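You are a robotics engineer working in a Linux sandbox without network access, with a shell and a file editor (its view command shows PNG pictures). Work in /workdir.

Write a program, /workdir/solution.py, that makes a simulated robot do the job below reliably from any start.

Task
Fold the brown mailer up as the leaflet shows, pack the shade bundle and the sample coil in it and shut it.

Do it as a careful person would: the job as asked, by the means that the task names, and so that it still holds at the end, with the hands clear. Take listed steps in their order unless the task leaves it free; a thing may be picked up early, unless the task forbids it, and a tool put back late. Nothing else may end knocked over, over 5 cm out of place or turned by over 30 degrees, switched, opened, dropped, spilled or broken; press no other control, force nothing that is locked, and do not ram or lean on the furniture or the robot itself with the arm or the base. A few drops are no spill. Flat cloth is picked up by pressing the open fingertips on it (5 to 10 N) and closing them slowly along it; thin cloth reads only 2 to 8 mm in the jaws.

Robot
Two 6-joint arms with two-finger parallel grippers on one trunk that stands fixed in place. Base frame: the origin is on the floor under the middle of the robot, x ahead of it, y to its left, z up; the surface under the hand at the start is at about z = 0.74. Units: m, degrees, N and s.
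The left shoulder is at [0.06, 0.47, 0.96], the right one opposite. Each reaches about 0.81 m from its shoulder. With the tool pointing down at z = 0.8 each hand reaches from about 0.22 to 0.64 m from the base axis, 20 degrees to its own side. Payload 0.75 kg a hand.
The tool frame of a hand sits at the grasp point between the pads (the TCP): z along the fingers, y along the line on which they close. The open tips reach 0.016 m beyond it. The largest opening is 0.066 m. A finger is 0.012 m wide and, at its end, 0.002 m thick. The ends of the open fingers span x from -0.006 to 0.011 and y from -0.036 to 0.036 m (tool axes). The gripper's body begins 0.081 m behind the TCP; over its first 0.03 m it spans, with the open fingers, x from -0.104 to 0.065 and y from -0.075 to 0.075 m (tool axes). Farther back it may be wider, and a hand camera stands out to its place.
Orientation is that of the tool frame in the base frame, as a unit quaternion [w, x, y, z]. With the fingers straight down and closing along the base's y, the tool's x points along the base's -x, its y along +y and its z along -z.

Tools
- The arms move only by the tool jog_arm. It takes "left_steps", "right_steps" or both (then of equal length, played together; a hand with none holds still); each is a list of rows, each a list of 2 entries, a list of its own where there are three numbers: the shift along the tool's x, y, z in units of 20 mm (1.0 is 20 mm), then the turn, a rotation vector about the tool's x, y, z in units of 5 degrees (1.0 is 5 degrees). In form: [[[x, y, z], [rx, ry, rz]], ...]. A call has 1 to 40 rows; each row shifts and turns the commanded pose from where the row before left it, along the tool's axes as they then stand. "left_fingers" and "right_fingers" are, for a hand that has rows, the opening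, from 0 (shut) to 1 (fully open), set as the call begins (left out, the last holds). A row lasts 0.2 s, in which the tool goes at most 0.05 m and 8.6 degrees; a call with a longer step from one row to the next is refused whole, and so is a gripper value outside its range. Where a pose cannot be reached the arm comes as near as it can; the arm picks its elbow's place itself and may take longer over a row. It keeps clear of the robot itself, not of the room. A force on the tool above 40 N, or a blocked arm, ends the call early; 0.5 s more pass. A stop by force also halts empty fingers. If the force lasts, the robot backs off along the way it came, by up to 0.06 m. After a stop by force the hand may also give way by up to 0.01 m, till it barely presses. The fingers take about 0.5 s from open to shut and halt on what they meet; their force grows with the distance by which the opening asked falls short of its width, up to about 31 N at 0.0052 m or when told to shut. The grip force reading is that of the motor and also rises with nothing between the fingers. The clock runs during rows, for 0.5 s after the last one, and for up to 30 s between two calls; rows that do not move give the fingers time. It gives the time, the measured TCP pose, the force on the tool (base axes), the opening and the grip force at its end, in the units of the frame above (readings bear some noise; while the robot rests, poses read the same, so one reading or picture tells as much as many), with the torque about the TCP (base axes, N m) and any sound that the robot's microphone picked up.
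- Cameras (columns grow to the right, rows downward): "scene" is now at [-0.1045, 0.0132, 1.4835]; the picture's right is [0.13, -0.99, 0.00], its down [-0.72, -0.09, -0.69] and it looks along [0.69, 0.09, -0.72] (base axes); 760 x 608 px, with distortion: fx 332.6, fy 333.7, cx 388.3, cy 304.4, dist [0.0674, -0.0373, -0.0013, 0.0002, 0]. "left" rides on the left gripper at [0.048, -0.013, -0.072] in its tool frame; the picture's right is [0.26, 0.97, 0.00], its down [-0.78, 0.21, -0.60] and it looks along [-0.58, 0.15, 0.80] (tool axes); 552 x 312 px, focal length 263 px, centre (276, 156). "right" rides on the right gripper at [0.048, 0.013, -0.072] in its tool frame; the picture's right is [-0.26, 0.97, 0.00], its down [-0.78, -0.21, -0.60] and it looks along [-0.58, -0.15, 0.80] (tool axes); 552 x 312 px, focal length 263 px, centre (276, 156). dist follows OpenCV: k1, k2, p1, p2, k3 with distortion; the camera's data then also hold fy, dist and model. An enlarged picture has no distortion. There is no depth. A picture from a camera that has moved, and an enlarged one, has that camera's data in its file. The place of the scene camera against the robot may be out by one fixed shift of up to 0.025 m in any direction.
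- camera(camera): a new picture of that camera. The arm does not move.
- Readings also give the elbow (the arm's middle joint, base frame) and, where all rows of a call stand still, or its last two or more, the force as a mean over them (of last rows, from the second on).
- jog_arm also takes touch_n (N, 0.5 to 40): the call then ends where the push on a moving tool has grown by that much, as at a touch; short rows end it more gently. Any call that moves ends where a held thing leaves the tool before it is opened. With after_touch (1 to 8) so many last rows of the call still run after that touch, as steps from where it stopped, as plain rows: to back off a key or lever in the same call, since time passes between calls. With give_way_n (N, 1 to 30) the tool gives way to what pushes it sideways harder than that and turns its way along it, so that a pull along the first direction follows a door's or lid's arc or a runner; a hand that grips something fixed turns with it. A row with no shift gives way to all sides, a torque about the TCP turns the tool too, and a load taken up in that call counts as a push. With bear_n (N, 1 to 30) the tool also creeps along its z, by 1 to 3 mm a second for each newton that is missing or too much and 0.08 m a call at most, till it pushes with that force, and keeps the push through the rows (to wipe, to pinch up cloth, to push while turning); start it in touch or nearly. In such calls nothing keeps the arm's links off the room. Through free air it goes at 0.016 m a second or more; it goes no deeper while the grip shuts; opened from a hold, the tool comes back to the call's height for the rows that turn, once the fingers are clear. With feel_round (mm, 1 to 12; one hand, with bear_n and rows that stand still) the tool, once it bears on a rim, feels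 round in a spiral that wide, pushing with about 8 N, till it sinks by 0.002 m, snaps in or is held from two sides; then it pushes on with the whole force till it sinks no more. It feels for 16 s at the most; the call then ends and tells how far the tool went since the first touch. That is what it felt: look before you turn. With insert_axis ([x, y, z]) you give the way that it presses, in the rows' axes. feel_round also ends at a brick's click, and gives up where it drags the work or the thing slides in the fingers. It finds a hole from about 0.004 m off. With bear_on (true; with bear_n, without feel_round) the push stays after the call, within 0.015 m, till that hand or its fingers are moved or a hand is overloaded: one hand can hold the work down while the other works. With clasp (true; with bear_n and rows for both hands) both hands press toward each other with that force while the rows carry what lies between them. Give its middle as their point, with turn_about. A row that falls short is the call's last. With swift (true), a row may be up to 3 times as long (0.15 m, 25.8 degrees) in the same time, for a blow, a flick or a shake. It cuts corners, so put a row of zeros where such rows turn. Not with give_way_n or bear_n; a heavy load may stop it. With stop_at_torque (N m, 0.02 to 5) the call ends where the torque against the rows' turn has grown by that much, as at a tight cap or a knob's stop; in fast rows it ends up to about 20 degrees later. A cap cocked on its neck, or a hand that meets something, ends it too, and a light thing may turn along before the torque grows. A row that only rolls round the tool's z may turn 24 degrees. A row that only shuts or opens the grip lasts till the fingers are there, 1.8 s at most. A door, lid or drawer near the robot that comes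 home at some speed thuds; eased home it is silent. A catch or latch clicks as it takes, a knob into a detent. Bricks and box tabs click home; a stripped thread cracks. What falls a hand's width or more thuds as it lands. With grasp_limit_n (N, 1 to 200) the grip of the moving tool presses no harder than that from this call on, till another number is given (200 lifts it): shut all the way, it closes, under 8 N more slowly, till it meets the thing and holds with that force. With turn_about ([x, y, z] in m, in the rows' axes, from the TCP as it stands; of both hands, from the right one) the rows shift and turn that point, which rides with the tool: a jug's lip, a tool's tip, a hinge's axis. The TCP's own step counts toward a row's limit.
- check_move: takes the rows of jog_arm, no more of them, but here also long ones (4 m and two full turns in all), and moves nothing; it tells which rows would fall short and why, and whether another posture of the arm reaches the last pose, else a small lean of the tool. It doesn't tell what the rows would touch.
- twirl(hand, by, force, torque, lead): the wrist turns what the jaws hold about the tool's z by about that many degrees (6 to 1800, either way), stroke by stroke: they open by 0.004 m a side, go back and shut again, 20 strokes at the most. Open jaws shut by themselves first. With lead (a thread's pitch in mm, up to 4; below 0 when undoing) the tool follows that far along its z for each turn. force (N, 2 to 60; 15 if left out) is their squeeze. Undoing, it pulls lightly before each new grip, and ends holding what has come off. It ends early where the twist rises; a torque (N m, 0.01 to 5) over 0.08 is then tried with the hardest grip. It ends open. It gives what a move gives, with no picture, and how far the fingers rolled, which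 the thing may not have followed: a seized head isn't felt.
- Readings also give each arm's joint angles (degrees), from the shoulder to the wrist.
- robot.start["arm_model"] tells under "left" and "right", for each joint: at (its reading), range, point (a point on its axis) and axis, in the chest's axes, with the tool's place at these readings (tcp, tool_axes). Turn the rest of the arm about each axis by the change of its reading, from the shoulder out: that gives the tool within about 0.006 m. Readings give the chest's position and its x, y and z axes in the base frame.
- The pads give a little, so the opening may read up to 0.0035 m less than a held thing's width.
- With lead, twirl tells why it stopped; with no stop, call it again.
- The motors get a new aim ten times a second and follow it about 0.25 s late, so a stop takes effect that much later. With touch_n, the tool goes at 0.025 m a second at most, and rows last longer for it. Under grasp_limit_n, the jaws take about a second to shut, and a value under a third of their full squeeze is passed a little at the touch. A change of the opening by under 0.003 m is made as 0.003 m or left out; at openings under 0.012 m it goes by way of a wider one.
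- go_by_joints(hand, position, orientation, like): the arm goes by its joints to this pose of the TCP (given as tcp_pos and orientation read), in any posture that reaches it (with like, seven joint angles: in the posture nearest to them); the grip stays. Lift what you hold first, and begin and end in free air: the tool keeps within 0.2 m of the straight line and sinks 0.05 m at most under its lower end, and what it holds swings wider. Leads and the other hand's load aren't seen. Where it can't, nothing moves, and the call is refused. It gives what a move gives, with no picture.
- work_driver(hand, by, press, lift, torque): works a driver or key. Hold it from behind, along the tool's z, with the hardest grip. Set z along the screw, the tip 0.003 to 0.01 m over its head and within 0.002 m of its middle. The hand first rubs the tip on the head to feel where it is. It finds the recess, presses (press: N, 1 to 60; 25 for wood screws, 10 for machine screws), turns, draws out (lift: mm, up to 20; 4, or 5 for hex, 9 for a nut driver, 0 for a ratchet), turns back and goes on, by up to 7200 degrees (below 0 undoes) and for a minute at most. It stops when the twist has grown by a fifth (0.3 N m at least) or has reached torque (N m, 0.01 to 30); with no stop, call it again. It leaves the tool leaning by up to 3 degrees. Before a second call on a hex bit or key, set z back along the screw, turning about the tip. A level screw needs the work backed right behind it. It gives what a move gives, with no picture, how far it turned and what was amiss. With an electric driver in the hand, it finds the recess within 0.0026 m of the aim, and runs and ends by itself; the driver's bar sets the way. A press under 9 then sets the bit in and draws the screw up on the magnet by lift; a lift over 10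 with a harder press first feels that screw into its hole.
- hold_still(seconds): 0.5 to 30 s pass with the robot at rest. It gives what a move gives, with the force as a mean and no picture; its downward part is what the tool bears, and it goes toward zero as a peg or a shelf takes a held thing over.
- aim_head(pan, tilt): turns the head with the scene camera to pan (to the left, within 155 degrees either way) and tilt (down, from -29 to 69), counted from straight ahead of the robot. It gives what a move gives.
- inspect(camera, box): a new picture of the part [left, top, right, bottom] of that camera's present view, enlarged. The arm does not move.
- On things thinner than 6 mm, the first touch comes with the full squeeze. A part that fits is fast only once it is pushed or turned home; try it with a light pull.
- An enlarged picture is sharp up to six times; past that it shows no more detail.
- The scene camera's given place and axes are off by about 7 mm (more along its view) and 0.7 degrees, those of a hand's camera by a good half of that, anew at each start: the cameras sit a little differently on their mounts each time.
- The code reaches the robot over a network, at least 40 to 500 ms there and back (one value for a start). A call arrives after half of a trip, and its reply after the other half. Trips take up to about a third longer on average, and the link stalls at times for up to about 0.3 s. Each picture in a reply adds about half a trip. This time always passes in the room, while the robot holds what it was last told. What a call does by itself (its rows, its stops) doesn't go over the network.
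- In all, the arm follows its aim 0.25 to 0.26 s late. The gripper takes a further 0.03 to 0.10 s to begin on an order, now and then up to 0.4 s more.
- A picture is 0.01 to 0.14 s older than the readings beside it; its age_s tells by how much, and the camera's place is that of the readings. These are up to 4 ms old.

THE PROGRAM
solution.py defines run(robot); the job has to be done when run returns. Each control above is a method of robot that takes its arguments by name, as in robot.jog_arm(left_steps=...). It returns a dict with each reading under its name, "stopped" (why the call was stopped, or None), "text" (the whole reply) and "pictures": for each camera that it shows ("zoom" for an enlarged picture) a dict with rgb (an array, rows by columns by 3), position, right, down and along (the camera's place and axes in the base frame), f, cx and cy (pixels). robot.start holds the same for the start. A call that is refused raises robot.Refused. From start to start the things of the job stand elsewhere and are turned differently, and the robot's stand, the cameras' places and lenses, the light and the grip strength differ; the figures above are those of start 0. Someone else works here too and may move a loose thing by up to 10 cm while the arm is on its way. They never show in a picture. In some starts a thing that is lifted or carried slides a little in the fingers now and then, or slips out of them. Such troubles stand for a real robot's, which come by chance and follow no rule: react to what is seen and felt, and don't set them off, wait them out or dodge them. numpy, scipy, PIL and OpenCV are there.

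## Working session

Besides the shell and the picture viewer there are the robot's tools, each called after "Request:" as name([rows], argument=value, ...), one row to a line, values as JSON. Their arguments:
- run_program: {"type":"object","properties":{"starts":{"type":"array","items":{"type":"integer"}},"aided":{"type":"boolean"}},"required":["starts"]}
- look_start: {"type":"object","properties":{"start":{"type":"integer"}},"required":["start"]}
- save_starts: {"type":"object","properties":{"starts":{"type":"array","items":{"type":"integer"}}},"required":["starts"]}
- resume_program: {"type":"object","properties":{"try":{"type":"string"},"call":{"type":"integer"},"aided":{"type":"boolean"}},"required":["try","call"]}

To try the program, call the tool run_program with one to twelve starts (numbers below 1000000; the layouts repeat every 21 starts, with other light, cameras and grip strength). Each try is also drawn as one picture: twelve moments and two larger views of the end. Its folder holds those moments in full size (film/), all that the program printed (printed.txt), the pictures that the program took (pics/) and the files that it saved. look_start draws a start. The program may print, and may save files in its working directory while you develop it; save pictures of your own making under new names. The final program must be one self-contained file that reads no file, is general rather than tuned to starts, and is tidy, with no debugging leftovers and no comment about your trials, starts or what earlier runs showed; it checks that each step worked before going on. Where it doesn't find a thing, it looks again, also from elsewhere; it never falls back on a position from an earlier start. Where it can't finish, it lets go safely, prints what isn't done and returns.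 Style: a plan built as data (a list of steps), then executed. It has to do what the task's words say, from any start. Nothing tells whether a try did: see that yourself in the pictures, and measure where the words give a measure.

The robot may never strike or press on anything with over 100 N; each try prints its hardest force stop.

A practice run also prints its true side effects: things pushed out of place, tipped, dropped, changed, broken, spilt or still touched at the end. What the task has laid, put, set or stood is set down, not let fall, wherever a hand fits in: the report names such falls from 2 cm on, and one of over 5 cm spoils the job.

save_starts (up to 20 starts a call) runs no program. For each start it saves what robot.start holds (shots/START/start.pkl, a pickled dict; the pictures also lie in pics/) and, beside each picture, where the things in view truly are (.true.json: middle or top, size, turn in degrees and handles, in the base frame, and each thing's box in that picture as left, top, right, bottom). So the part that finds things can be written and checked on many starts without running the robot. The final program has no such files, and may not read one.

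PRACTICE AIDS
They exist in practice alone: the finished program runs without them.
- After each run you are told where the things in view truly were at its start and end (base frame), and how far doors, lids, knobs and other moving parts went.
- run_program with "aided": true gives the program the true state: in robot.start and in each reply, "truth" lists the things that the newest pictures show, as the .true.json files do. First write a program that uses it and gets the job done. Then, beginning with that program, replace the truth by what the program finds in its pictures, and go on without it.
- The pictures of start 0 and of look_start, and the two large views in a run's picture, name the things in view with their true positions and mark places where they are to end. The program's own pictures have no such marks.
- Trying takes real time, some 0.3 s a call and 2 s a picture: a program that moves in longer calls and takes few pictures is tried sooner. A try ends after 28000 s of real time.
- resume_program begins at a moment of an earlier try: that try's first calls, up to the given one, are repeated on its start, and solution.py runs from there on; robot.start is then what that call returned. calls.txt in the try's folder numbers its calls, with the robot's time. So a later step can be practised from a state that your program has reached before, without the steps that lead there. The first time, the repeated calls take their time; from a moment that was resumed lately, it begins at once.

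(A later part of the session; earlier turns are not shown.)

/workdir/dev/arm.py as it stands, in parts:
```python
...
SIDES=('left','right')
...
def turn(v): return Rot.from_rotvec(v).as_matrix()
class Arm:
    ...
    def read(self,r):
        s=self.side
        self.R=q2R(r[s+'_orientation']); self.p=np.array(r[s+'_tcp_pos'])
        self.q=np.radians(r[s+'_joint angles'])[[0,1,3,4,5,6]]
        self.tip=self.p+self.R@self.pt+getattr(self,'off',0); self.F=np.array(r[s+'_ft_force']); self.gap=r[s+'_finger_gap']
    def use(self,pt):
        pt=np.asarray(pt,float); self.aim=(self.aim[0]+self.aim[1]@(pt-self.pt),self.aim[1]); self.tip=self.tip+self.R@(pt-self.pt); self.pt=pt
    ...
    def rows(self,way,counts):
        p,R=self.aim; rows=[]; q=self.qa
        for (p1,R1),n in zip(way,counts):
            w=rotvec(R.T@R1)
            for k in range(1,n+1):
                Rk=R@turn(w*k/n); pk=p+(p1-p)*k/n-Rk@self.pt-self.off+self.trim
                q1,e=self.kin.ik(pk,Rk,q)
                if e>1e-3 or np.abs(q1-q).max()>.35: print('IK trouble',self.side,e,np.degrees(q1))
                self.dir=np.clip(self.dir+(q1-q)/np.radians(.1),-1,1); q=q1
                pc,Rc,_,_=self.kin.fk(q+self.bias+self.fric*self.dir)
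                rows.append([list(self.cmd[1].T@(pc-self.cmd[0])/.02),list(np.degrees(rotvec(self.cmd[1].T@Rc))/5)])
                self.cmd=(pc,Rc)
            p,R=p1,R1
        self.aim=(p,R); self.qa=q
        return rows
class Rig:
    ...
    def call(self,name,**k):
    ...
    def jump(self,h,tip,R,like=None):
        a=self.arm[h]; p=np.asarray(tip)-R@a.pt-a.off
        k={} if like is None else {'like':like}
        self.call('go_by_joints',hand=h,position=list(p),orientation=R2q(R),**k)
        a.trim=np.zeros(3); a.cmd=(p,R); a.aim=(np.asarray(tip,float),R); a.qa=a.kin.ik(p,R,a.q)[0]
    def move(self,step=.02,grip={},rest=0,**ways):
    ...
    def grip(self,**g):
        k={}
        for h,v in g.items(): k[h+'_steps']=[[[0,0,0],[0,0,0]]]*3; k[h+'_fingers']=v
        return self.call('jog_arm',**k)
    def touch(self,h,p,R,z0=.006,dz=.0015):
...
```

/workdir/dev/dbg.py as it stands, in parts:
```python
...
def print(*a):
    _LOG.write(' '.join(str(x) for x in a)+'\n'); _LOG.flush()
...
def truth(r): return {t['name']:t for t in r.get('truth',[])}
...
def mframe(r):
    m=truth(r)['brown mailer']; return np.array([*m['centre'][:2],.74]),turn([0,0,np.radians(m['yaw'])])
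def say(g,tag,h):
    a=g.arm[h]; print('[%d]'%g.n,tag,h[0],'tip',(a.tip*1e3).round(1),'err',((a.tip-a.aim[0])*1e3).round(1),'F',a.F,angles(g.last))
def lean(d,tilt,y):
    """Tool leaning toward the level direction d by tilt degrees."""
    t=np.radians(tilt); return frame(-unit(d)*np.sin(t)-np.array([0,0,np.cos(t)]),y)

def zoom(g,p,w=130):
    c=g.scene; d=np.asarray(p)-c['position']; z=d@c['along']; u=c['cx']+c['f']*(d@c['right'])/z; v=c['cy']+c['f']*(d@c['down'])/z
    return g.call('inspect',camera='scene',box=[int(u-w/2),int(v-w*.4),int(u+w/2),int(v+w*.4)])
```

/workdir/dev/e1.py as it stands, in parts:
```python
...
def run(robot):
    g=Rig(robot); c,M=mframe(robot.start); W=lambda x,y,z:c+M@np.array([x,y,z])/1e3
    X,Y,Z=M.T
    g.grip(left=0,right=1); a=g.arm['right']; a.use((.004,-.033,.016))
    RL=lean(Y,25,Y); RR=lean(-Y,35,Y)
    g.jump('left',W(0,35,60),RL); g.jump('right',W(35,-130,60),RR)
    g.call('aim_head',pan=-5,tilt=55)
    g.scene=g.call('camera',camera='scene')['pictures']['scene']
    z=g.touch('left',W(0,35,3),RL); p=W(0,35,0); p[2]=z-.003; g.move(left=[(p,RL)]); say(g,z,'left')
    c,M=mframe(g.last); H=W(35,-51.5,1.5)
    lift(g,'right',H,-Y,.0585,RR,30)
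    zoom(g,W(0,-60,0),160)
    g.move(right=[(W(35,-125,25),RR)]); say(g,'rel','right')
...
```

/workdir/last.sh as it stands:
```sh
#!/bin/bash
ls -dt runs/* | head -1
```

Request:
run_program(starts=[9], aided=true)

```text
start 9: the program ran to its end; ended at 162 s after 54 calls; force stops 0; side effects: mailer is still touched; picture: runs/009_start9/film.png
truly, at the start (base frame, m): brown mailer middle [0.375, -0.029, 0.741], turned -38.0 degrees; shade bundle middle [0.354, -0.317, 0.748], turned -120.0 degrees; brown mailer inside top [0.378, -0.026, 0.743], turned -38.0 degrees; sample coil middle [0.368, 0.335, 0.749], turned -146.0 degrees; brown mailer right front ear middle [0.415, -0.161, 0.741], turned to -0.0 degrees (shut 90.0, open 0.0); brown mailer front wall middle [0.326, -0.092, 0.741], turned to 0.0 degrees (shut 90.0, open 0.0); brown mailer left back ear middle [0.335, 0.103, 0.741], turned to 0.0 degrees (shut 90.0, open 0.0); brown mailer right outer wall middle [0.472, -0.104, 0.741], turned to -0.0 degrees (shut 90.0, open 0.0); brown mailer left lid wing middle [0.392, 0.162, 0.741], turned to 0.0 degrees (shut 90.0, open 0.0); brown mailer right wall top middle [0.498, -0.124, 0.741], turned to -0.0 degrees (shut 90.0, open 0.0); brown mailer left wall top middle [0.252, 0.067, 0.741], turned to -0.0 degrees (shut 90.0, open 0.0); brown mailer left outer wall middle [0.278, 0.047, 0.741], turned to -0.0 degrees (shut 90.0, open 0.0); brown mailer left inner wall middle [0.227, 0.087, 0.741], turned to -0.0 degrees (shut 90.0, open 0.0); brown mailer right inner wall middle [0.523, -0.144, 0.741], turned to -0.0 degrees (shut 90.0, open 0.0); brown mailer back wall middle [0.425, 0.035, 0.741], turned to -0.0 degrees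 (shut 90.0, open 0.0); brown mailer lid middle [0.474, 0.098, 0.741], turned to -0.0 degrees (shut 90.0, open 0.0)
truly, at the end (base frame, m): brown mailer middle [0.377, -0.031, 0.741], turned -38.0 degrees; shade bundle middle [0.354, -0.317, 0.748], turned -120.0 degrees; brown mailer inside top [0.38, -0.028, 0.743], turned -38.0 degrees; sample coil middle [0.368, 0.335, 0.749], turned -146.0 degrees; brown mailer back wall middle [0.427, 0.033, 0.741], turned to 0.0 degrees (shut 90.0, open 0.0); brown mailer front wall middle [0.328, -0.094, 0.741], turned to -0.0 degrees (shut 90.0, open 0.0); brown mailer right front ear middle [0.417, -0.163, 0.741], turned to 0.0 degrees (shut 90.0, open 0.0); brown mailer right back ear middle [0.515, -0.037, 0.741], turned to 0.0 degrees (shut 90.0, open 0.0); brown mailer right outer wall middle [0.474, -0.106, 0.741], turned to 0.0 degrees (shut 90.0, open 0.0); brown mailer lid middle [0.476, 0.096, 0.741], turned to -0.0 degrees (shut 90.0, open 0.0); brown mailer left back ear middle [0.337, 0.101, 0.741], turned to 0.0 degrees (shut 90.0, open 0.0); brown mailer left outer wall middle [0.28, 0.045, 0.741], turned to 0.0 degrees (shut 90.0, open 0.0); brown mailer right wall top middle [0.5, -0.126, 0.742], turned to -0.0 degrees (shut 90.0, open 0.0); brown mailer right lid wing middle [0.557, 0.033, 0.741], turned to 0.0 degrees (shut 90.0, open 0.0); brown mailer left front ear middle [0.24, -0.025, 0.741], turned to 0.0 degrees (shut 90.0, open 0.0); brown mailer left lid wing middle [0.394, 0.16, 0.741], turned to 0.0 degrees (shut 90.0, open 0.0)
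truly, parts that move: brown mailer right front ear turns from 90 (shut) to 0 (open) degrees: -0 at the start, -0 to -0 on the way, 0 at the end; brown mailer front wall turns from 90 (shut) to 0 (open) degrees: 0 at the start, 0 to 0 on the way, -0 at the end; brown mailer left back ear turns from 90 (shut) to 0 (open) degrees: 0 at the start, 0 to 0 on the way, 0 at the end; brown mailer right outer wall turns from 90 (shut) to 0 (open) degrees: -0 at the start, -0 to -0 on the way, 0 at the end; brown mailer left lid wing turns from 90 (shut) to 0 (open) degrees: 0 at the start, 0 to 0 on the way, 0 at the end; brown mailer right wall top turns from 90 (shut) to 0 (open) degrees: -0 at the start, -0 to -0 on the way, -0 at the end; brown mailer left wall top turns from 90 (shut) to 0 (open) degrees: -0 at the start, -0 to -0 on the way, -0 at the end; brown mailer left outer wall turns from 90 (shut) to 0 (open) degrees: -0 at the start, -0 to -0 on the way, 0 at the end
```

```bash
cd /workdir; cat $(./last.sh)/log.txt | cut -c1-170; ls $(./last.sh)/pics/*zoom.png
```

```text
[14] 0.7418072612045357 l tip [397.3  -3.1 741.7] err [ 0.8 -1.6  2.9] F [-4.6  4.5  3.9] M[0.376, -0.029, 0.741] -38.0 t0 
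IK trouble right 0.0003452002720503589 [ 49.1334  17.541  127.3298  81.7476   1.7095   5.8473]
IK trouble right 8.838586502290923e-05 [ 49.1097  20.34   126.5976 137.3702   2.5595 -49.8252]
  [15] right hand out of reach, approached as far as the arm can: row 2 (row 2: the arm can't take that pose from this posture; short by 0.013 m and 0.0 degrees)
  [16] right hand out of reach, approached as far as the arm can: row 1 (row 1: the arm can't take that pose from this posture; short by 0.008 m and 0.0 degrees)
  [18] right hand out of reach, approached as far as the arm can: row 1 (row 1: the arm can't take that pose from this posture; short by 0.037 m and 0.0 degrees)
[19] z0 0.7788 r tip [ 328.4 -150.   778.8] err [-3.2 -7.3 35.8] F [-1.7 -2.4  2.6] M[0.376, -0.03, 0.741] -38.0 t0 
  [20] right hand out of reach, approached as far as the arm can: row 1 (row 1: the arm can't take that pose from this posture; short by 0.017 m and 0.0 degrees)
[25] in r tip [ 336.2 -139.8  779.9] err [-2.1 -5.7  0.2] F [-2.8 -4.   2.7] M[0.376, -0.03, 0.741] -38.0 t0 
[26] up r tip [ 338.8 -138.9  789.1] err [-0.1 -5.4 -0. ] F [ 2.2  1.5 -3.7] M[0.376, -0.03, 0.741] -38.0 t0 
[27] up r tip [ 340.8 -136.9  797.3] err [ 0.5 -5.4 -1. ] F [ 0.  -0.9 -3.4] M[0.376, -0.03, 0.741] -38.0 t0 
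IK trouble right 0.0003566861317846405 [ 49.666   24.5866 120.1367  81.6814   1.4223   6.3522]
IK trouble right 0.00021000719177879874 [ 49.6644  24.2757 119.7757  57.1474   1.6937  30.8928]
[28] up r tip [ 342.7 -132.8  806.2] err [-0.2 -4.5 -0.7] F [-0.9 -0.5 -4.3] M[0.376, -0.03, 0.741] -38.0 t0 
IK trouble right 0.001294956932099492 [ 49.5286  25.2146 121.2238 124.8266   1.9783 -36.9297]
IK trouble right 9.312762312488416e-05 [ 49.5603  26.7109 123.3548 163.526    5.2437 -75.6472]
  [30] right hand out of reach, approached as far as the arm can: row 3 (row 3: the arm can't take that pose from this posture; short by 0.014 m and 0.0 degrees)
[30] rel r tip [ 329.7 -149.3  778.2] err [ 3.1 -0.2 13.2] F [1.3 0.3 1.5] M[0.376, -0.03, 0.741] -38.0 t0 
[31] rel r tip [ 334.8 -147.3  757.2] err [ 5.1 -2.2 13.2] F [-3.2 -2.4  2.1] M[0.377, -0.03, 0.741] -38.0 t0 
[32] under r tip [ 343.3 -131.3  754.8] err [ 2.5 -0.4 10.8] F [-3.3 -2.1  2.2] M[0.377, -0.03, 0.741] -38.0 t0 
[33] fold 45 r tip [ 352.8 -119.2  785.3] err [3.3 0.7 9.5] F [-0.2 -1.4 -3. ] M[0.377, -0.03, 0.741] -38.0 t0 
[34] rel r tip [ 344.1 -129.2  756.7] err [ 2.9  1.3 12.4] F [1.  0.3 2.7] M[0.377, -0.03, 0.741] -38.0 t0 
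IK trouble right 0.0002016104998548663 [ 49.8045  29.9741 115.7442 119.8737   1.496  -31.7384]
IK trouble right 0.0005909610838082402 [ 49.8109  29.9509 114.8727  88.1779   1.3175  -0.0267]
IK trouble right 0.00029583539077992707 [ 49.8106  30.0345 113.7389  49.0138   1.7975  39.1488]
[35] fold 70 r tip [ 363.6 -104.7  799. ] err [ 3.2  1.  11. ] F [-2.8 -3.6  1. ] M[0.377, -0.03, 0.741] -38.0 t0 
IK trouble right 0.00025661635363567395 [ 49.8306  29.9436 114.5252  64.6151   1.4169  23.5553]
IK trouble right 0.0005670583698855848 [ 49.7862  29.9431 115.3601  95.9713   1.3467  -7.8471]
IK trouble right 0.00021705014749669895 [ 49.7544  30.0581 116.2736 132.5456   1.8722 -44.4592]
[36] rel r tip [ 344.6 -131.6  761.2] err [ 3.2 -1.5 12.5] F [1.1 0.7 1.8] M[0.377, -0.03, 0.741] -38.0 t0 
[39] fold 90 r tip [374.2 -92.4 801.5] err [ 3.2 -0.  10. ] F [-2.4 -3.1  2.2] M[0.377, -0.03, 0.741] -38.0 t0 
[40] rel r tip [ 348.3 -127.1  777.4] err [ 3.5 -1.2 12.2] F [2.1 0.2 2.2] M[0.377, -0.03, 0.741] -38.0 t0 
IK trouble right 0.0003880155043248477 [ 49.8799  33.0609 111.8851  91.3413   1.2725  -3.1352]
IK trouble right 0.00035409993984073494 [ 49.8887  33.7944 110.6658  70.1818   1.3752  18.0368]
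[41] fold 110 r tip [384.2 -77.8 798.5] err [2.6 1.  9.5] F [-3.2 -3.   1.5] M[0.377, -0.03, 0.741] -38.0 t0 
IK trouble right 0.00027374879744494367 [ 49.8095  31.8679 114.0012 120.3077   1.5571 -32.1705]
[42] rel r tip [ 353.7 -117.   788.7] err [2.3 0.3 9.8] F [1.9 1.  1.6] M[0.377, -0.03, 0.741] -38.0 t0 
[43] wait r tip [ 353.2 -118.6  787.3] err [ 1.8 -1.2  8.5] F [0.6 0.9 1. ] M[0.377, -0.03, 0.741] -38.0 t0 
IK trouble right 0.00039994247449212406 [ 49.884   33.4911 111.1648  78.7016   1.3129   9.511 ]
[45] fold 125 r tip [393.7 -68.7 793.9] err [ 4.9  0.8 10.6] F [-3.1 -3.1  1.5] M[0.377, -0.031, 0.741] -38.0 t0 
IK trouble right 0.0003849640164391027 [ 49.8238  32.122  113.4396 108.5771   1.4048 -20.4248]
IK trouble right 0.00013100179830849578 [ 49.8004  31.5636 114.7177 132.6231   1.8219 -44.4979]
[46] rel r tip [ 353.4 -118.9  786.3] err [ 2.  -1.5  7.4] F [0.7 2.4 0.1] M[0.377, -0.031, 0.741] -38.0 t0 
IK trouble right 0.0003971506859448648 [ 49.8822  33.3062 111.4702  83.8931   1.2885   4.3167]
IK trouble right 0.00028946938483694594 [ 49.8955  34.0474 110.2563  63.641    1.4423  24.5849]
[47] fold 140 r tip [397.5 -61.4 784.2] err [2.7 0.3 9.4] F [-4.  -3.3  1.3] M[0.377, -0.031, 0.741] -38.0 t0 
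IK trouble right 0.00034470248607735573 [ 49.8159  32.0034 113.6951 113.975    1.4668 -25.8306]
IK trouble right 9.893722149928416e-05 [ 49.7971  31.4746 114.9337 135.5477   1.9138 -47.4267]
[48] rel r tip [ 352.7 -118.4  788.1] err [ 1.3 -1.   9.2] F [2.7 1.8 0.6] M[0.377, -0.031, 0.741] -38.0 t0 
[49] wait r tip [ 351.7 -120.7  786.8] err [ 0.3 -3.3  8. ] F [0.3 0.3 0.3] M[0.377, -0.031, 0.741] -38.0 t0 
IK trouble right 0.00039715068594565274 [ 49.8822  33.3062 111.4702  83.8931   1.2885   4.3167]
IK trouble right 0.0002894693848372156 [ 49.8955  34.0474 110.2563  63.641    1.4423  24.5849]
[50] fold 140 r tip [398.3 -61.5 783.3] err [3.5 0.2 8.5] F [-3.6 -3.5  1.9] M[0.377, -0.031, 0.741] -38.0 t0 
[51] wait r tip [399.6 -59.4 783.6] err [4.7 2.3 8.8] F [-1.5 -1.5  0.8] M[0.377, -0.031, 0.741] -38.0 t0 
IK trouble right 0.0003447024860773362 [ 49.8159  32.0034 113.6951 113.975    1.4668 -25.8306]
IK trouble right 9.893722149922238e-05 [ 49.7971  31.4746 114.9337 135.5477   1.9138 -47.4267]
[52] rel r tip [ 352.9 -118.5  787.1] err [ 1.6 -1.1  8.3] F [1.5 1.3 1.4] M[0.377, -0.031, 0.741] -38.0 t0 
[53] wait r tip [ 352.6 -121.   785.2] err [ 1.2 -3.6  6.4] F [0.2 0.6 1.2] M[0.377, -0.031, 0.741] -38.0 t0 
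runs/009_start9/pics/034_zoom.png
runs/009_start9/pics/055_zoom.png
runs/009_start9/pics/070_zoom.png
```

```bash
cd /workdir; sed -i 's/RR=lean(-Y,35,Y)/RR=lean(-Y,18,Y)/; s/RL=lean(Y,25,Y)/RL=lean(Y,35,Y)/' dev/e1.py
python3 - <<'E'
s=open('dev/arm.py').read()
s=s.replace("if e>1e-3 or np.abs(q1-q).max()>.35: print('IK trouble',self.side,e,np.degrees(q1))","if e>1e-3 or np.abs(q1-q).max()>.35: raise RuntimeError('IK trouble %s %s %s'%(self.side,e,np.degrees(q1)))")
open('dev/arm.py','w').write(s)
E
cat dev/base.py dev/arm.py dev/dbg.py dev/e1.py > solution.py
```

```text
(no output)
```

Request:
run_program(starts=[9], aided=true)

```text
start 9: the program ran to its end; ended at 160 s after 55 calls; force stops 0; side effects: mailer is still touched; picture: runs/010_start9/film.png
truly, at the start (base frame, m): brown mailer middle [0.375, -0.029, 0.741], turned -38.0 degrees; shade bundle middle [0.354, -0.317, 0.748], turned -120.0 degrees; brown mailer inside top [0.378, -0.026, 0.743], turned -38.0 degrees; sample coil middle [0.368, 0.335, 0.749], turned -146.0 degrees; brown mailer right front ear middle [0.415, -0.161, 0.741], turned to -0.0 degrees (shut 90.0, open 0.0); brown mailer front wall middle [0.326, -0.092, 0.741], turned to 0.0 degrees (shut 90.0, open 0.0); brown mailer left back ear middle [0.335, 0.103, 0.741], turned to 0.0 degrees (shut 90.0, open 0.0); brown mailer right outer wall middle [0.472, -0.104, 0.741], turned to -0.0 degrees (shut 90.0, open 0.0); brown mailer left lid wing middle [0.392, 0.162, 0.741], turned to 0.0 degrees (shut 90.0, open 0.0); brown mailer right wall top middle [0.498, -0.124, 0.741], turned to -0.0 degrees (shut 90.0, open 0.0); brown mailer left wall top middle [0.252, 0.067, 0.741], turned to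 -0.0 degrees (shut 90.0, open 0.0); brown mailer left outer wall middle [0.278, 0.047, 0.741], turned to -0.0 degrees (shut 90.0, open 0.0); brown mailer left inner wall middle [0.227, 0.087, 0.741], turned to -0.0 degrees (shut 90.0, open 0.0); brown mailer right inner wall middle [0.523, -0.144, 0.741], turned to -0.0 degrees (shut 90.0, open 0.0); brown mailer back wall middle [0.425, 0.035, 0.741], turned to -0.0 degrees (shut 90.0, open 0.0); brown mailer lid middle [0.474, 0.098, 0.741], turned to -0.0 degrees (shut 90.0, open 0.0)
truly, at the end (base frame, m): brown mailer middle [0.378, -0.028, 0.741], turned -37.0 degrees; shade bundle middle [0.354, -0.317, 0.748], turned -120.0 degrees; brown mailer inside top [0.381, -0.025, 0.743], turned -37.0 degrees; sample coil middle [0.368, 0.335, 0.749], turned -146.0 degrees; brown mailer back wall middle [0.427, 0.037, 0.741], turned to 0.0 degrees (shut 90.0, open 0.0); brown mailer front wall middle [0.33, -0.092, 0.741], turned to -0.0 degrees (shut 90.0, open 0.0); brown mailer right front ear middle [0.42, -0.159, 0.742], turned to 0.0 degrees (shut 90.0, open 0.0); brown mailer right back ear middle [0.516, -0.032, 0.741], turned to 0.0 degrees (shut 90.0, open 0.0); brown mailer right outer wall middle [0.476, -0.102, 0.741], turned to 0.0 degrees (shut 90.0, open 0.0); brown mailer lid middle [0.475, 0.1, 0.741], turned to -0.0 degrees (shut 90.0, open 0.0); brown mailer left back ear middle [0.336, 0.103, 0.742], turned to 0.0 degrees (shut 90.0, open 0.0); brown mailer left outer wall middle [0.28, 0.046, 0.741], turned to 0.0 degrees (shut 90.0, open 0.0); brown mailer right wall top middle [0.503, -0.122, 0.742], turned to -0.0 degrees (shut 90.0, open 0.0); brown mailer right lid wing middle [0.557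, 0.038, 0.741], turned to 0.0 degrees (shut 90.0, open 0.0); brown mailer left front ear middle [0.24, -0.024, 0.741], turned to 0.0 degrees (shut 90.0, open 0.0); brown mailer left lid wing middle [0.392, 0.163, 0.741], turned to 0.0 degrees (shut 90.0, open 0.0)
truly, parts that move: brown mailer right front ear turns from 90 (shut) to 0 (open) degrees: -0 at the start, -0 to -0 on the way, 0 at the end; brown mailer front wall turns from 90 (shut) to 0 (open) degrees: 0 at the start, 0 to 0.6 on the way, -0 at the end; brown mailer left back ear turns from 90 (shut) to 0 (open) degrees: 0 at the start, 0 to 0 on the way, 0 at the end; brown mailer right outer wall turns from 90 (shut) to 0 (open) degrees: -0 at the start, -0 to -0 on the way, 0 at the end; brown mailer left lid wing turns from 90 (shut) to 0 (open) degrees: 0 at the start, 0 to 0 on the way, 0 at the end; brown mailer right wall top turns from 90 (shut) to 0 (open) degrees: -0 at the start, -0 to -0 on the way, -0 at the end; brown mailer left wall top turns from 90 (shut) to 0 (open) degrees: -0 at the start, -0 to -0 on the way, -0 at the end; brown mailer left outer wall turns from 90 (shut) to 0 (open) degrees: -0 at the start, -0 to -0 on the way, 0 at the end
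```

```bash
cd /workdir; cat $(./last.sh)/log.txt | cut -c1-170; ls $(./last.sh)/pics/*zoom.png
```

```text
[14] 0.7415045674370769 l tip [399.3  -4.5 741.4] err [ 2.8 -3.1  2.9] F [-2.   1.8  4.5] M[0.375, -0.029, 0.741] -38.0 t0 
[20] z0 0.7429 r tip [ 331.3 -143.2  742.9] err [ 0.7 -0.4  1.4] F [-0.7 -2.4 11.6] M[0.375, -0.029, 0.741] -38.0 t0 
[26] in r tip [ 335.2 -137.3  743.4] err [-2.1 -3.3 -0.4] F [-4.2 -6.7  1.7] M[0.375, -0.029, 0.741] -38.0 t0 
[27] up r tip [ 337.7 -134.8  751.3] err [-0.1 -1.4 -1.9] F [-0.1 -0.7 -4.2] M[0.376, -0.029, 0.741] -38.0 t0 F=1
[28] up r tip [ 339.6 -132.6  761.1] err [ 0.3 -1.1 -1.3] F [ 0.6 -1.8 -3.5] M[0.376, -0.029, 0.741] -38.0 t0 F=1
[29] up r tip [ 341.  -130.3  769.4] err [-0.8 -2.  -1.6] F [ 0.4 -0.9 -2.9] M[0.376, -0.029, 0.741] -38.0 t0 F=1
[31] rel r tip [ 324.2 -149.2  764.1] err [-1.4 -0.2 -0.9] F [ 2.7  4.  -3.6] M[0.376, -0.029, 0.741] -38.0 t0 F=1
[32] rel r tip [ 327.1 -146.5  744.4] err [-1.6 -1.4  0.4] F [-3.2 -3.1  1. ] M[0.376, -0.029, 0.741] -38.0 t0 F=1
[33] under r tip [ 337.4 -135.6  743.1] err [-2.4 -4.7 -0.9] F [-4.6 -6.9  1.9] M[0.377, -0.028, 0.741] -37.0 t0 
[34] fold 45 r tip [ 347.2 -122.1  772.8] err [-1.3 -2.2 -3. ] F [ 0.2 -1.3 -3.3] M[0.378, -0.027, 0.741] -37.0 t0 F=1
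[35] rel r tip [ 339.5 -131.4  746.1] err [-0.6 -0.9  1.7] F [0.1 0.9 2.4] M[0.378, -0.028, 0.741] -37.0 t0 
[36] fold 70 r tip [ 359.1 -108.3  788.1] err [-0.4 -2.6  0.1] F [-2.5 -4.6  0.9] M[0.378, -0.028, 0.741] -37.0 t0 
[37] rel r tip [ 338.2 -130.4  749. ] err [-2.2 -0.3  0.3] F [0.9 1.8 1.6] M[0.378, -0.028, 0.741] -37.0 t0 
[40] fold 90 r tip [369.8 -94.  791.4] err [-0.2 -1.7 -0.1] F [-2.7 -5.5  1.9] M[0.378, -0.028, 0.741] -37.0 t0 
[41] rel r tip [ 343.  -126.2  767.7] err [-0.8 -0.3  2.5] F [-0.5  2.   1.8] M[0.378, -0.028, 0.741] -37.0 t0 
[42] fold 110 r tip [380.3 -80.3 788.3] err [-0.2 -1.6 -0.7] F [-3.8 -4.3  0.6] M[0.378, -0.028, 0.741] -37.0 t0 
[43] rel r tip [ 350.2 -119.3  777.9] err [-0.1 -1.9 -0.9] F [ 4.2  4.8 -2.2] M[0.378, -0.028, 0.741] -37.0 t0 
[44] wait r tip [ 350.  -119.8  778.4] err [-0.4 -2.5 -0.4] F [ 2.2  2.7 -1.9] M[0.378, -0.028, 0.741] -37.0 t0 
[46] fold 125 r tip [387.7 -71.3 783. ] err [-0.  -1.8 -0.4] F [-4.  -5.   1.1] M[0.378, -0.028, 0.741] -37.0 t0 
[47] rel r tip [ 348.7 -118.8  778.2] err [-1.6 -1.4 -0.6] F [ 3.7  4.6 -3. ] M[0.378, -0.028, 0.741] -37.0 t0 
[48] fold 140 r tip [391.7 -62.4 776.3] err [-2.2 -0.7  1.5] F [-3.8 -4.   0.5] M[0.378, -0.028, 0.741] -37.0 t0 
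[49] rel r tip [ 350.7 -119.5  777.8] err [ 0.3 -2.1 -1.1] F [ 2.5  3.3 -2. ] M[0.378, -0.028, 0.741] -37.0 t0 
[50] wait r tip [ 350.9 -120.6  779. ] err [ 0.5 -3.3  0.1] F [ 0.7  1.8 -1.4] M[0.378, -0.028, 0.741] -37.0 t0 
[51] fold 140 r tip [393.1 -64.8 773.4] err [-0.7 -3.1 -1.4] F [-3.4 -5.1  0.8] M[0.378, -0.028, 0.741] -37.0 t0 
[52] wait r tip [394.4 -62.3 773.8] err [ 0.6 -0.5 -1. ] F [-1.5 -1.5  1.1] M[0.378, -0.028, 0.741] -37.0 t0 
[53] rel r tip [ 350.2 -118.9  776.9] err [-0.2 -1.6 -2. ] F [ 3.   4.3 -2.2] M[0.378, -0.028, 0.741] -37.0 t0 
[54] wait r tip [ 350.  -119.6  778.3] err [-0.4 -2.2 -0.6] F [ 1.2  2.6 -1.6] M[0.378, -0.028, 0.741] -37.0 t0 
runs/010_start9/pics/035_zoom.png
runs/010_start9/pics/056_zoom.png
runs/010_start9/pics/071_zoom.png
```

```bash
cd /workdir
cat dev/arm.py | head -5; ls dev runs
```

```text
TIP=np.array([.004,0,.016])
SIDES=('left','right')
LAG={'left':([.05,-.84,-.77,0,.32,.08],[.22,.52,.5,.1,.1,.25]),'right':([-.17,-.88,-.33,.37,-.2,-.48],[.25,.5,.48,.3,.1,.45])}
def rotvec(R): return Rot.from_matrix(R).as_rotvec()
def turn(v): return Rot.from_rotvec(v).as_matrix()
dev:
arm.py
base.py
dbg.py
e1.py

runs:
002_start0
003_start2
004_start2
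005_start2
005_start5
006_start2
007_start2
008_start2
009_start9
010_start9
```

View /workdir/runs/010_start9/pics/035_zoom.png

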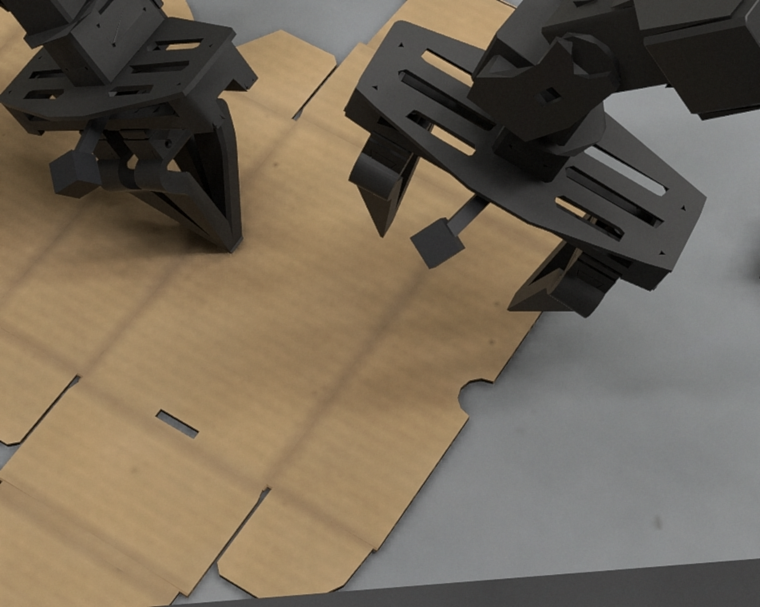

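```bash
cd /workdir; cat > dev/e1.py <<'E'
def now(g,n): return truth(g.last).get('brown mailer '+n,{}).get('now',-99)
def lift(g,h,hinge,d,r,R,top=25,pre=.004):
    a=g.arm[h]; Z=np.array([0,0,1.])
    e=hinge+d*r; e[2]=.74
    g.move(**{h:[(e+d*.008+Z*.02,R)]})
    z0=g.touch(h,e+d*.007,R); e[2]=z0+.0006; say(g,'z0 %.4f'%z0,h)
    for x in (7,4,2,0,-pre*500,-pre*1e3):
        g.move(**{h:[(e+d*x/1e3,R)]}); a.trim[2]+=.7*(a.aim[0]-a.tip)[2]
    say(g,'in',h)
    for t in np.radians([2,4,8,15,22,top]):
        g.move(step=.004,**{h:[(e-d*r+(r-pre)*(d*np.cos(t)+Z*np.sin(t)),R)]}); say(g,'up',h)
        if t>.1 and now(g,'front wall')<2: return False
    return True
def arc(hinge,d,r,t0,t1,R,back=.0015):
    Z=np.array([0,0,1.])
    return [(hinge+r*(d*np.cos(t)+Z*np.sin(t))+back*(d*np.sin(t)-Z*np.cos(t)),R) for t in np.radians(np.linspace(t0,t1,int(abs(t1-t0)/6)+2))]
def run(robot):
    g=Rig(robot); c,M=mframe(robot.start); W=lambda x,y,z:c+M@np.array([x,y,z])/1e3
    X,Y,Z=M.T
    g.grip(left=0,right=1); a=g.arm['right']; a.use((.004,-.033,.016))
    RL=lean(Y,35,Y); RR=lean(-Y,18,Y)
    g.jump('left',W(0,35,60),RL); g.jump('right',W(35,-130,60),RR)
    g.call('aim_head',pan=-5,tilt=55)
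    g.scene=g.call('camera',camera='scene')['pictures']['scene']
    z=g.touch('left',W(0,35,3),RL); p=W(0,35,0); p[2]=z-.008; g.move(left=[(p,RL)]); say(g,z,'left')
    for pre in (.008,.012):
        c,M=mframe(g.last); H=W(35,-51.5,1.5)
        if lift(g,'right',H,-Y,.0585,RR,30,pre): break
    else: return
    zoom(g,W(0,-60,0),160)
    g.move(right=[(W(35,-125,25),RR)]); say(g,'rel','right')
    g.move(right=[(W(35,-120,5),RR)]); say(g,'rel','right')
    g.move(right=[(W(35,-102,5),RR)],step=.005); say(g,'under','right')
    t0=5
    for t in (45,70,90,110):
        g.move(right=arc(H,-Y,.05,t0,t,RR)); say(g,'fold %d'%t,'right')
        t0=max(5,t-60); g.move(right=arc(H,-Y,.05,t,t0,RR)); say(g,'rel','right')
        if t==70: a.use((.004,0,.016)); g.grip(right=0); g.move(right=arc(H,-Y,.05,t0,t0,RR)); 
    g.call('hold_still',seconds=10); say(g,'wait','right')
    zoom(g,W(0,-60,0),160)
    for t in (125,140):
        g.move(right=arc(H,-Y,.05,t0,t,RR)); say(g,'fold %d'%t,'right')
        g.move(right=arc(H,-Y,.05,t,t0,RR)); say(g,'rel','right')
    g.call('hold_still',seconds=20); say(g,'wait','right')
    g.move(right=arc(H,-Y,.05,t0,t,RR)); say(g,'fold %d'%t,'right')
    g.call('hold_still',seconds=20); say(g,'wait','right')
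    g.move(right=arc(H,-Y,.05,t,t0,RR)); say(g,'rel','right')
    g.call('hold_still',seconds=20); say(g,'wait','right')
    zoom(g,W(0,-60,0),160)
E
cat dev/base.py dev/arm.py dev/dbg.py dev/e1.py > solution.py
```

```text
(no output)
```

Request:
run_program(starts=[9], aided=true)

```text
start 9: the program ran to its end; ended at 176 s after 73 calls; force stops 0; side effects: mailer is still touched; picture: runs/011_start9/film.png
truly, at the start (base frame, m): brown mailer middle [0.375, -0.029, 0.741], turned -38.0 degrees; shade bundle middle [0.354, -0.317, 0.748], turned -120.0 degrees; brown mailer inside top [0.378, -0.026, 0.743], turned -38.0 degrees; sample coil middle [0.368, 0.335, 0.749], turned -146.0 degrees; brown mailer right front ear middle [0.415, -0.161, 0.741], turned to -0.0 degrees (shut 90.0, open 0.0); brown mailer front wall middle [0.326, -0.092, 0.741], turned to 0.0 degrees (shut 90.0, open 0.0); brown mailer left back ear middle [0.335, 0.103, 0.741], turned to 0.0 degrees (shut 90.0, open 0.0); brown mailer right outer wall middle [0.472, -0.104, 0.741], turned to -0.0 degrees (shut 90.0, open 0.0); brown mailer left lid wing middle [0.392, 0.162, 0.741], turned to 0.0 degrees (shut 90.0, open 0.0); brown mailer right wall top middle [0.498, -0.124, 0.741], turned to -0.0 degrees (shut 90.0, open 0.0); brown mailer left wall top middle [0.252, 0.067, 0.741], turned to -0.0 degrees (shut 90.0, open 0.0); brown mailer left outer wall middle [0.278, 0.047, 0.741], turned to -0.0 degrees (shut 90.0, open 0.0); brown mailer left inner wall middle [0.227, 0.087, 0.741], turned to -0.0 degrees (shut 90.0, open 0.0); brown mailer right inner wall middle [0.523, -0.144, 0.741], turned to -0.0 degrees (shut 90.0, open 0.0); brown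 mailer back wall middle [0.425, 0.035, 0.741], turned to -0.0 degrees (shut 90.0, open 0.0); brown mailer lid middle [0.474, 0.098, 0.741], turned to -0.0 degrees (shut 90.0, open 0.0)
truly, at the end (base frame, m): brown mailer middle [0.384, -0.029, 0.741], turned -37.0 degrees; shade bundle middle [0.354, -0.317, 0.748], turned -120.0 degrees; brown mailer inside top [0.387, -0.025, 0.743], turned -37.0 degrees; sample coil middle [0.368, 0.335, 0.749], turned -146.0 degrees; brown mailer back wall middle [0.433, 0.037, 0.741], turned to 0.0 degrees (shut 90.0, open 0.0); brown mailer front wall middle [0.336, -0.093, 0.741], turned to -0.0 degrees (shut 90.0, open 0.0); brown mailer right front ear middle [0.427, -0.16, 0.741], turned to 0.0 degrees (shut 90.0, open 0.0); brown mailer right back ear middle [0.522, -0.032, 0.742], turned to 0.0 degrees (shut 90.0, open 0.0); brown mailer lid middle [0.48, 0.1, 0.741], turned to -0.0 degrees (shut 90.0, open 0.0); brown mailer right outer wall middle [0.483, -0.102, 0.742], turned to 0.1 degrees (shut 90.0, open 0.0); brown mailer left back ear middle [0.342, 0.102, 0.742], turned to 0.0 degrees (shut 90.0, open 0.0); brown mailer left outer wall middle [0.286, 0.045, 0.742], turned to 0.1 degrees (shut 90.0, open 0.0); brown mailer right lid wing middle [0.563, 0.039, 0.741], turned to 0.0 degrees (shut 90.0, open 0.0); brown mailer right wall top middle [0.51, -0.122, 0.742], turned to -0.0 degrees (shut 90.0, open 0.0); brown mailer left front ear middle [0.247, -0.025, 0.741], turned to 0.0 degrees (shut 90.0, open 0.0); brown mailer left lid wing middle [0.397, 0.162, 0.741], turned to 0.0 degrees (shut 90.0, open 0.0)
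truly, parts that move: brown mailer right front ear turns from 90 (shut) to 0 (open) degrees: -0 at the start, -0 to -0 on the way, 0 at the end; brown mailer front wall turns from 90 (shut) to 0 (open) degrees: 0 at the start, 0 to 6.9 on the way, -0 at the end; brown mailer left back ear turns from 90 (shut) to 0 (open) degrees: 0 at the start, 0 to 0 on the way, 0 at the end; brown mailer right outer wall turns from 90 (shut) to 0 (open) degrees: -0 at the start, -0 to 0.3 on the way, 0.1 at the end; brown mailer left lid wing turns from 90 (shut) to 0 (open) degrees: 0 at the start, 0 to 0 on the way, 0 at the end; brown mailer right wall top turns from 90 (shut) to 0 (open) degrees: -0 at the start, -0 to -0 on the way, -0 at the end; brown mailer left wall top turns from 90 (shut) to 0 (open) degrees: -0 at the start, -0 to -0 on the way, -0 at the end; brown mailer left outer wall turns from 90 (shut) to 0 (open) degrees: -0 at the start, -0 to 0.2 on the way, 0.1 at the end
```

```bash
cd /workdir; cat $(./last.sh)/log.txt | cut -c1-170; ls $(./last.sh)/pics/*zoom.png
```

```text
[14] 0.7415640840525208 l tip [400.4  -2.8 741.5] err [ 3.9 -1.4  7.9] F [-6.6  7.4  9.5] M[0.376, -0.03, 0.741] -38.0 t0 
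[20] z0 0.7429 r tip [ 331.9 -145.1  742.9] err [ 0.3 -1.3  1.4] F [-0.5 -3.9  6.1] M[0.376, -0.03, 0.741] -38.0 t0 
[26] in r tip [ 337.3 -137.9  742.9] err [-3.5 -6.  -0.6] F [-6.2 -9.4  5.8] M[0.378, -0.03, 0.741] -38.0 t0 
[27] up r tip [ 337.6 -137.4  744.2] err [-3.2 -5.5 -1. ] F [-3.4 -5.8 -1.7] M[0.379, -0.03, 0.742] -38.0 t0 F=1
[28] up r tip [ 338.2 -137.   744.4] err [-2.7 -5.2 -2.6] F [-2.2 -5.4 -2.6] M[0.379, -0.03, 0.742] -38.0 t0 F=1
[29] up r tip [ 338.4 -136.9  745.8] err [-2.7 -5.4 -4.7] F [-1.7 -2.8 -3. ] M[0.379, -0.03, 0.741] -38.0 t0 F=2
[35] z0 0.7430 r tip [ 336.7 -142.8  743. ] err [2.1 1.  1.5] F [-4.  -7.4  6.7] M[0.38, -0.03, 0.741] -38.0 t0 F=1
[41] in r tip [ 339.6 -135.2  742.8] err [-6.7 -6.4 -0.8] F [ -9.5 -14.7  12.8] M[0.381, -0.029, 0.742] -37.0 t0 F=1
[42] up r tip [ 342.  -134.1  744.1] err [-4.2 -5.4 -1.1] F [-5.2 -8.4 -1.5] M[0.383, -0.028, 0.742] -37.0 t0 F=2
[43] up r tip [ 342.6 -134.   744.8] err [-3.7 -5.4 -2.1] F [-5.4 -9.  -0.7] M[0.383, -0.028, 0.742] -37.0 t0 F=2
[44] up r tip [ 342.6 -134.   745.4] err [-3.9 -5.6 -4.7] F [-3.  -6.1 -2.3] M[0.383, -0.028, 0.742] -37.0 t0 F=3
[45] up r tip [ 343.3 -134.   747.5] err [-3.9 -6.4 -8.2] F [-0.6 -3.8 -4.1] M[0.384, -0.027, 0.742] -37.0 t0 F=4
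[46] up r tip [ 343.5 -133.6  752.4] err [-4.8 -7.5 -8.7] F [-1.8 -5.3 -5.2] M[0.384, -0.027, 0.743] -37.0 t2 F=6 B=2
[47] up r tip [ 343.8 -133.4  756.4] err [ -6.3  -9.6 -10.5] F [-3.7 -6.8 -6.2] M[0.384, -0.027, 0.744] -37.0 t3 F=7 B=3
[49] rel r tip [ 329.5 -147.8  764. ] err [-0.1  2.3 -1. ] F [ 3.1  4.  -3.1] M[0.385, -0.027, 0.741] -37.0 t0 
[50] rel r tip [ 332.2 -143.7  745.7] err [-0.5  2.4  0.7] F [-3.  -3.6  1.5] M[0.385, -0.027, 0.741] -37.0 t0 
[51] under r tip [ 342.6 -132.2  745.1] err [-1.2 -0.2  0.1] F [-4.5 -5.7  4.5] M[0.385, -0.027, 0.741] -37.0 t0 
[52] fold 45 r tip [ 351.5 -121.   773.4] err [-0.9 -0.2 -2.4] F [-0.7 -0.6 -4.3] M[0.385, -0.028, 0.741] -37.0 t0 
[53] rel r tip [ 342.9 -131.4  745.4] err [-1.2  0.1  1. ] F [-0.8 -0.1  7.7] M[0.385, -0.028, 0.741] -37.0 t0 
[54] fold 70 r tip [ 362.7 -105.8  787.8] err [-0.7  0.9 -0.2] F [-3.8 -4.7  2.4] M[0.385, -0.028, 0.741] -37.0 t0 
[55] rel r tip [ 343.1 -129.9  749.7] err [-1.3  1.2  1. ] F [0.8 0.9 2.4] M[0.385, -0.028, 0.741] -37.0 t0 
[58] fold 90 r tip [373.1 -93.2 792.8] err [-0.9  0.1  1.3] F [-3.2 -4.9  0.7] M[0.385, -0.028, 0.741] -37.0 t0 
[59] rel r tip [ 345.7 -126.8  766.8] err [-2.   0.   1.6] F [0.8 1.8 1.2] M[0.385, -0.028, 0.741] -37.0 t0 
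[60] fold 110 r tip [382.8 -79.2 788.8] err [-1.7  0.6 -0.2] F [-2.8 -5.5  0.9] M[0.385, -0.028, 0.741] -37.0 t0 
[61] rel r tip [ 352.8 -118.7  778. ] err [-1.5 -0.3 -0.9] F [ 3.6  4.3 -2.6] M[0.385, -0.028, 0.741] -37.0 t0 
[62] wait r tip [ 352.8 -120.   778.5] err [-1.6 -1.6 -0.4] F [ 2.2  2.9 -2.6] M[0.385, -0.028, 0.741] -37.0 t0 
[64] fold 125 r tip [389.5 -69.9 783.9] err [-2.3  0.6  0.5] F [-3.6 -5.9  1.3] M[0.385, -0.028, 0.741] -37.0 t0 
[65] rel r tip [ 352.6 -118.4  777.4] err [-1.8 -0.1 -1.4] F [ 4.1  4.9 -2.6] M[0.385, -0.028, 0.741] -37.0 t0 
[66] fold 140 r tip [398.3 -61.9 776.3] err [0.4 0.8 1.6] F [-3.5 -4.9  0.8] M[0.385, -0.028, 0.741] -37.0 t0 
[67] rel r tip [ 353.4 -118.9  777.9] err [-1.  -0.5 -0.9] F [ 2.8  3.8 -3.7] M[0.385, -0.028, 0.741] -37.0 t0 
[68] wait r tip [ 353.6 -120.1  779.1] err [-0.7 -1.8  0.3] F [ 1.5  1.7 -2. ] M[0.385, -0.028, 0.741] -37.0 t0 
[69] fold 140 r tip [397.5 -63.  775.2] err [-0.4 -0.3  0.4] F [-4.4 -4.3  1.9] M[0.385, -0.028, 0.741] -37.0 t0 
[70] wait r tip [398.  -60.8 775.3] err [0.1 1.9 0.5] F [-1.4 -1.8  1. ] M[0.384, -0.028, 0.741] -37.0 t0 
[71] rel r tip [ 352.1 -118.3  778.4] err [-2.2  0.1 -0.5] F [ 3.4  4.1 -2.6] M[0.384, -0.028, 0.741] -37.0 t0 
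[72] wait r tip [ 352.1 -119.5  779.6] err [-2.2 -1.1  0.7] F [ 1.6  1.9 -1.8] M[0.384, -0.029, 0.741] -37.0 t0 
runs/011_start9/pics/056_zoom.png
runs/011_start9/pics/077_zoom.png
runs/011_start9/pics/092_zoom.png
```

```bash
cd /workdir; python3 - <<'E'
s=open('dev/arm.py').read()
s=s.replace("        snd=[","""        if 'left_tcp_pos' in r and name=='jog_arm': REC.append(({h:(a.cmd,a.dir.copy()) for h,a in self.arm.items() if h+'_steps' in k},{x:y for x,y in r.items() if x not in('truth','pictures','text')}))
        snd=[""")
s="REC=[]\n"+s
open('dev/arm.py','w').write(s)
E
cat > dev/e2.py <<'E'
import pickle
def run(robot):
    g=Rig(robot); rng=np.random.default_rng(1); Z=np.array([0,0,1.])
    g.grip(left=0,right=0)
    for (x,y),d,t in (((.30,.2),(1,0,0),30),((.45,.22),(-1,-.3,0),25),((.28,.26),(0,1,0),5)):
        P={};R={}
        for h,s in(('left',1),('right',-1)):
            P[h]=np.array([x,s*(y+(.05 if s<0 else 0)),.74]); R[h]=lean(np.array(d)*[1,s,1],t,(0,1,0))
            g.jump(h,P[h]+Z*.08,R[h])
            P[h][2]=g.touch(h,P[h],R[h]); P[h]=g.arm[h].tip.copy(); g.arm[h].trim*=0
        for i in range(22):
            g.move(rest=2,**{h:[(P[h]+[*rng.uniform(-.005,.005,2),-rng.uniform(.002,.008)],turn(rng.uniform(-.03,.03,3))@R[h])] for h in SIDES})
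        g.move(**{h:[(P[h]+Z*.1,R[h])] for h in SIDES})
    S=dict(robot.start); S.pop('pictures')
    pickle.dump((S,REC),open('rec.pkl','wb'))
E
cat dev/base.py dev/arm.py dev/dbg.py dev/e2.py > solution.py
```

```text
(no output)
```

Request:
run_program(starts=[7])

```text
start 7: the program ran to its end; ended at 128 s after 109 calls; force stops 1, the hardest at 46 N; side effects: none; picture: runs/012_start7/film.png
truly, at the start (base frame, m): brown mailer middle [0.361, 0.077, 0.741], turned -104.0 degrees; shade bundle middle [0.481, -0.249, 0.748], turned 151.0 degrees; brown mailer inside top [0.365, 0.076, 0.743], turned -104.0 degrees; sample coil middle [0.553, 0.372, 0.749], turned 158.0 degrees; brown mailer left inner wall middle [0.405, 0.26, 0.741], turned to -0.0 degrees (shut 90.0, open 0.0); brown mailer left wall top middle [0.397, 0.229, 0.741], turned to -0.0 degrees (shut 90.0, open 0.0); brown mailer left outer wall middle [0.39, 0.197, 0.741], turned to -0.0 degrees (shut 90.0, open 0.0); brown mailer left front ear middle [0.31, 0.205, 0.741], turned to -0.0 degrees (shut 90.0, open 0.0); brown mailer right wall top middle [0.324, -0.074, 0.741], turned to -0.0 degrees (shut 90.0, open 0.0); brown mailer right inner wall middle [0.317, -0.106, 0.741], turned to -0.0 degrees (shut 90.0, open 0.0); brown mailer right outer wall middle [0.332, -0.043, 0.741], turned to -0.0 degrees (shut 90.0, open 0.0); brown mailer right back ear middle [0.412, -0.051, 0.741], turned to 0.0 degrees (shut 90.0, open 0.0); brown mailer left back ear middle [0.464, 0.168, 0.741], turned to 0.0 degrees (shut 90.0, open 0.0); brown mailer right front ear middle [0.257, -0.014, 0.741], turned to -0.0 degrees (shut 90.0, open 0.0); brown mailer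 front wall middle [0.282, 0.096, 0.741], turned to 0.0 degrees (shut 90.0, open 0.0); brown mailer right lid wing middle [0.493, -0.061, 0.741], turned to 0.0 degrees (shut 90.0, open 0.0)
truly, at the end (base frame, m): brown mailer middle [0.357, 0.075, 0.742], turned -103.0 degrees; shade bundle middle [0.487, -0.244, 0.748], turned 149.0 degrees; brown mailer inside top [0.361, 0.074, 0.743], turned -103.0 degrees; sample coil middle [0.553, 0.372, 0.749], turned 158.0 degrees; brown mailer left front ear middle [0.304, 0.202, 0.742], turned to 0.0 degrees (shut 90.0, open 0.0); brown mailer left wall top middle [0.391, 0.227, 0.741], turned to -0.0 degrees (shut 90.0, open 0.0); brown mailer left inner wall middle [0.398, 0.259, 0.742], turned to 0.1 degrees (shut 90.0, open 0.0); brown mailer left outer wall middle [0.384, 0.195, 0.742], turned to 0.0 degrees (shut 90.0, open 0.0); brown mailer front wall middle [0.278, 0.093, 0.742], turned to 0.0 degrees (shut 90.0, open 0.0); brown mailer left back ear middle [0.459, 0.168, 0.742], turned to 0.1 degrees (shut 90.0, open 0.0); brown mailer right inner wall middle [0.317, -0.108, 0.742], turned to -0.0 degrees (shut 90.0, open 0.0); brown mailer right wall top middle [0.323, -0.077, 0.742], turned to -0.0 degrees (shut 90.0, open 0.0); brown mailer back wall middle [0.437, 0.058, 0.741], turned to -0.0 degrees (shut 90.0, open 0.0); brown mailer right outer wall middle [0.331, -0.045, 0.742], turned to 0.0 degrees (shut 90.0, open 0.0); brown mailer left lid wing middle [0.536, 0.141, 0.742], turned to 0.0 degrees (shut 90.0, open 0.0); brown mailer right front ear middle [0.255, -0.017, 0.742], turned to 0.0 degrees (shut 90.0, open 0.0)
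truly, parts that move: brown mailer left inner wall turns from 90 (shut) to 0 (open) degrees: -0 at the start, -0 to 0.1 on the way, 0.1 at the end; brown mailer left wall top turns from 90 (shut) to 0 (open) degrees: -0 at the start, -0 to -0 on the way, -0 at the end; brown mailer left outer wall turns from 90 (shut) to 0 (open) degrees: -0 at the start, -0 to -0 on the way, 0 at the end; brown mailer left front ear turns from 90 (shut) to 0 (open) degrees: -0 at the start, -0 to -0 on the way, 0 at the end; brown mailer right wall top turns from 90 (shut) to 0 (open) degrees: -0 at the start, -0 to -0 on the way, -0 at the end; brown mailer right inner wall turns from 90 (shut) to 0 (open) degrees: -0 at the start, -0 to -0 on the way, -0 at the end; brown mailer right outer wall turns from 90 (shut) to 0 (open) degrees: -0 at the start, -0 to -0 on the way, 0 at the end; brown mailer right back ear turns from 90 (shut) to 0 (open) degrees: 0 at the start, 0 to 0 on the way, 0 at the end
```

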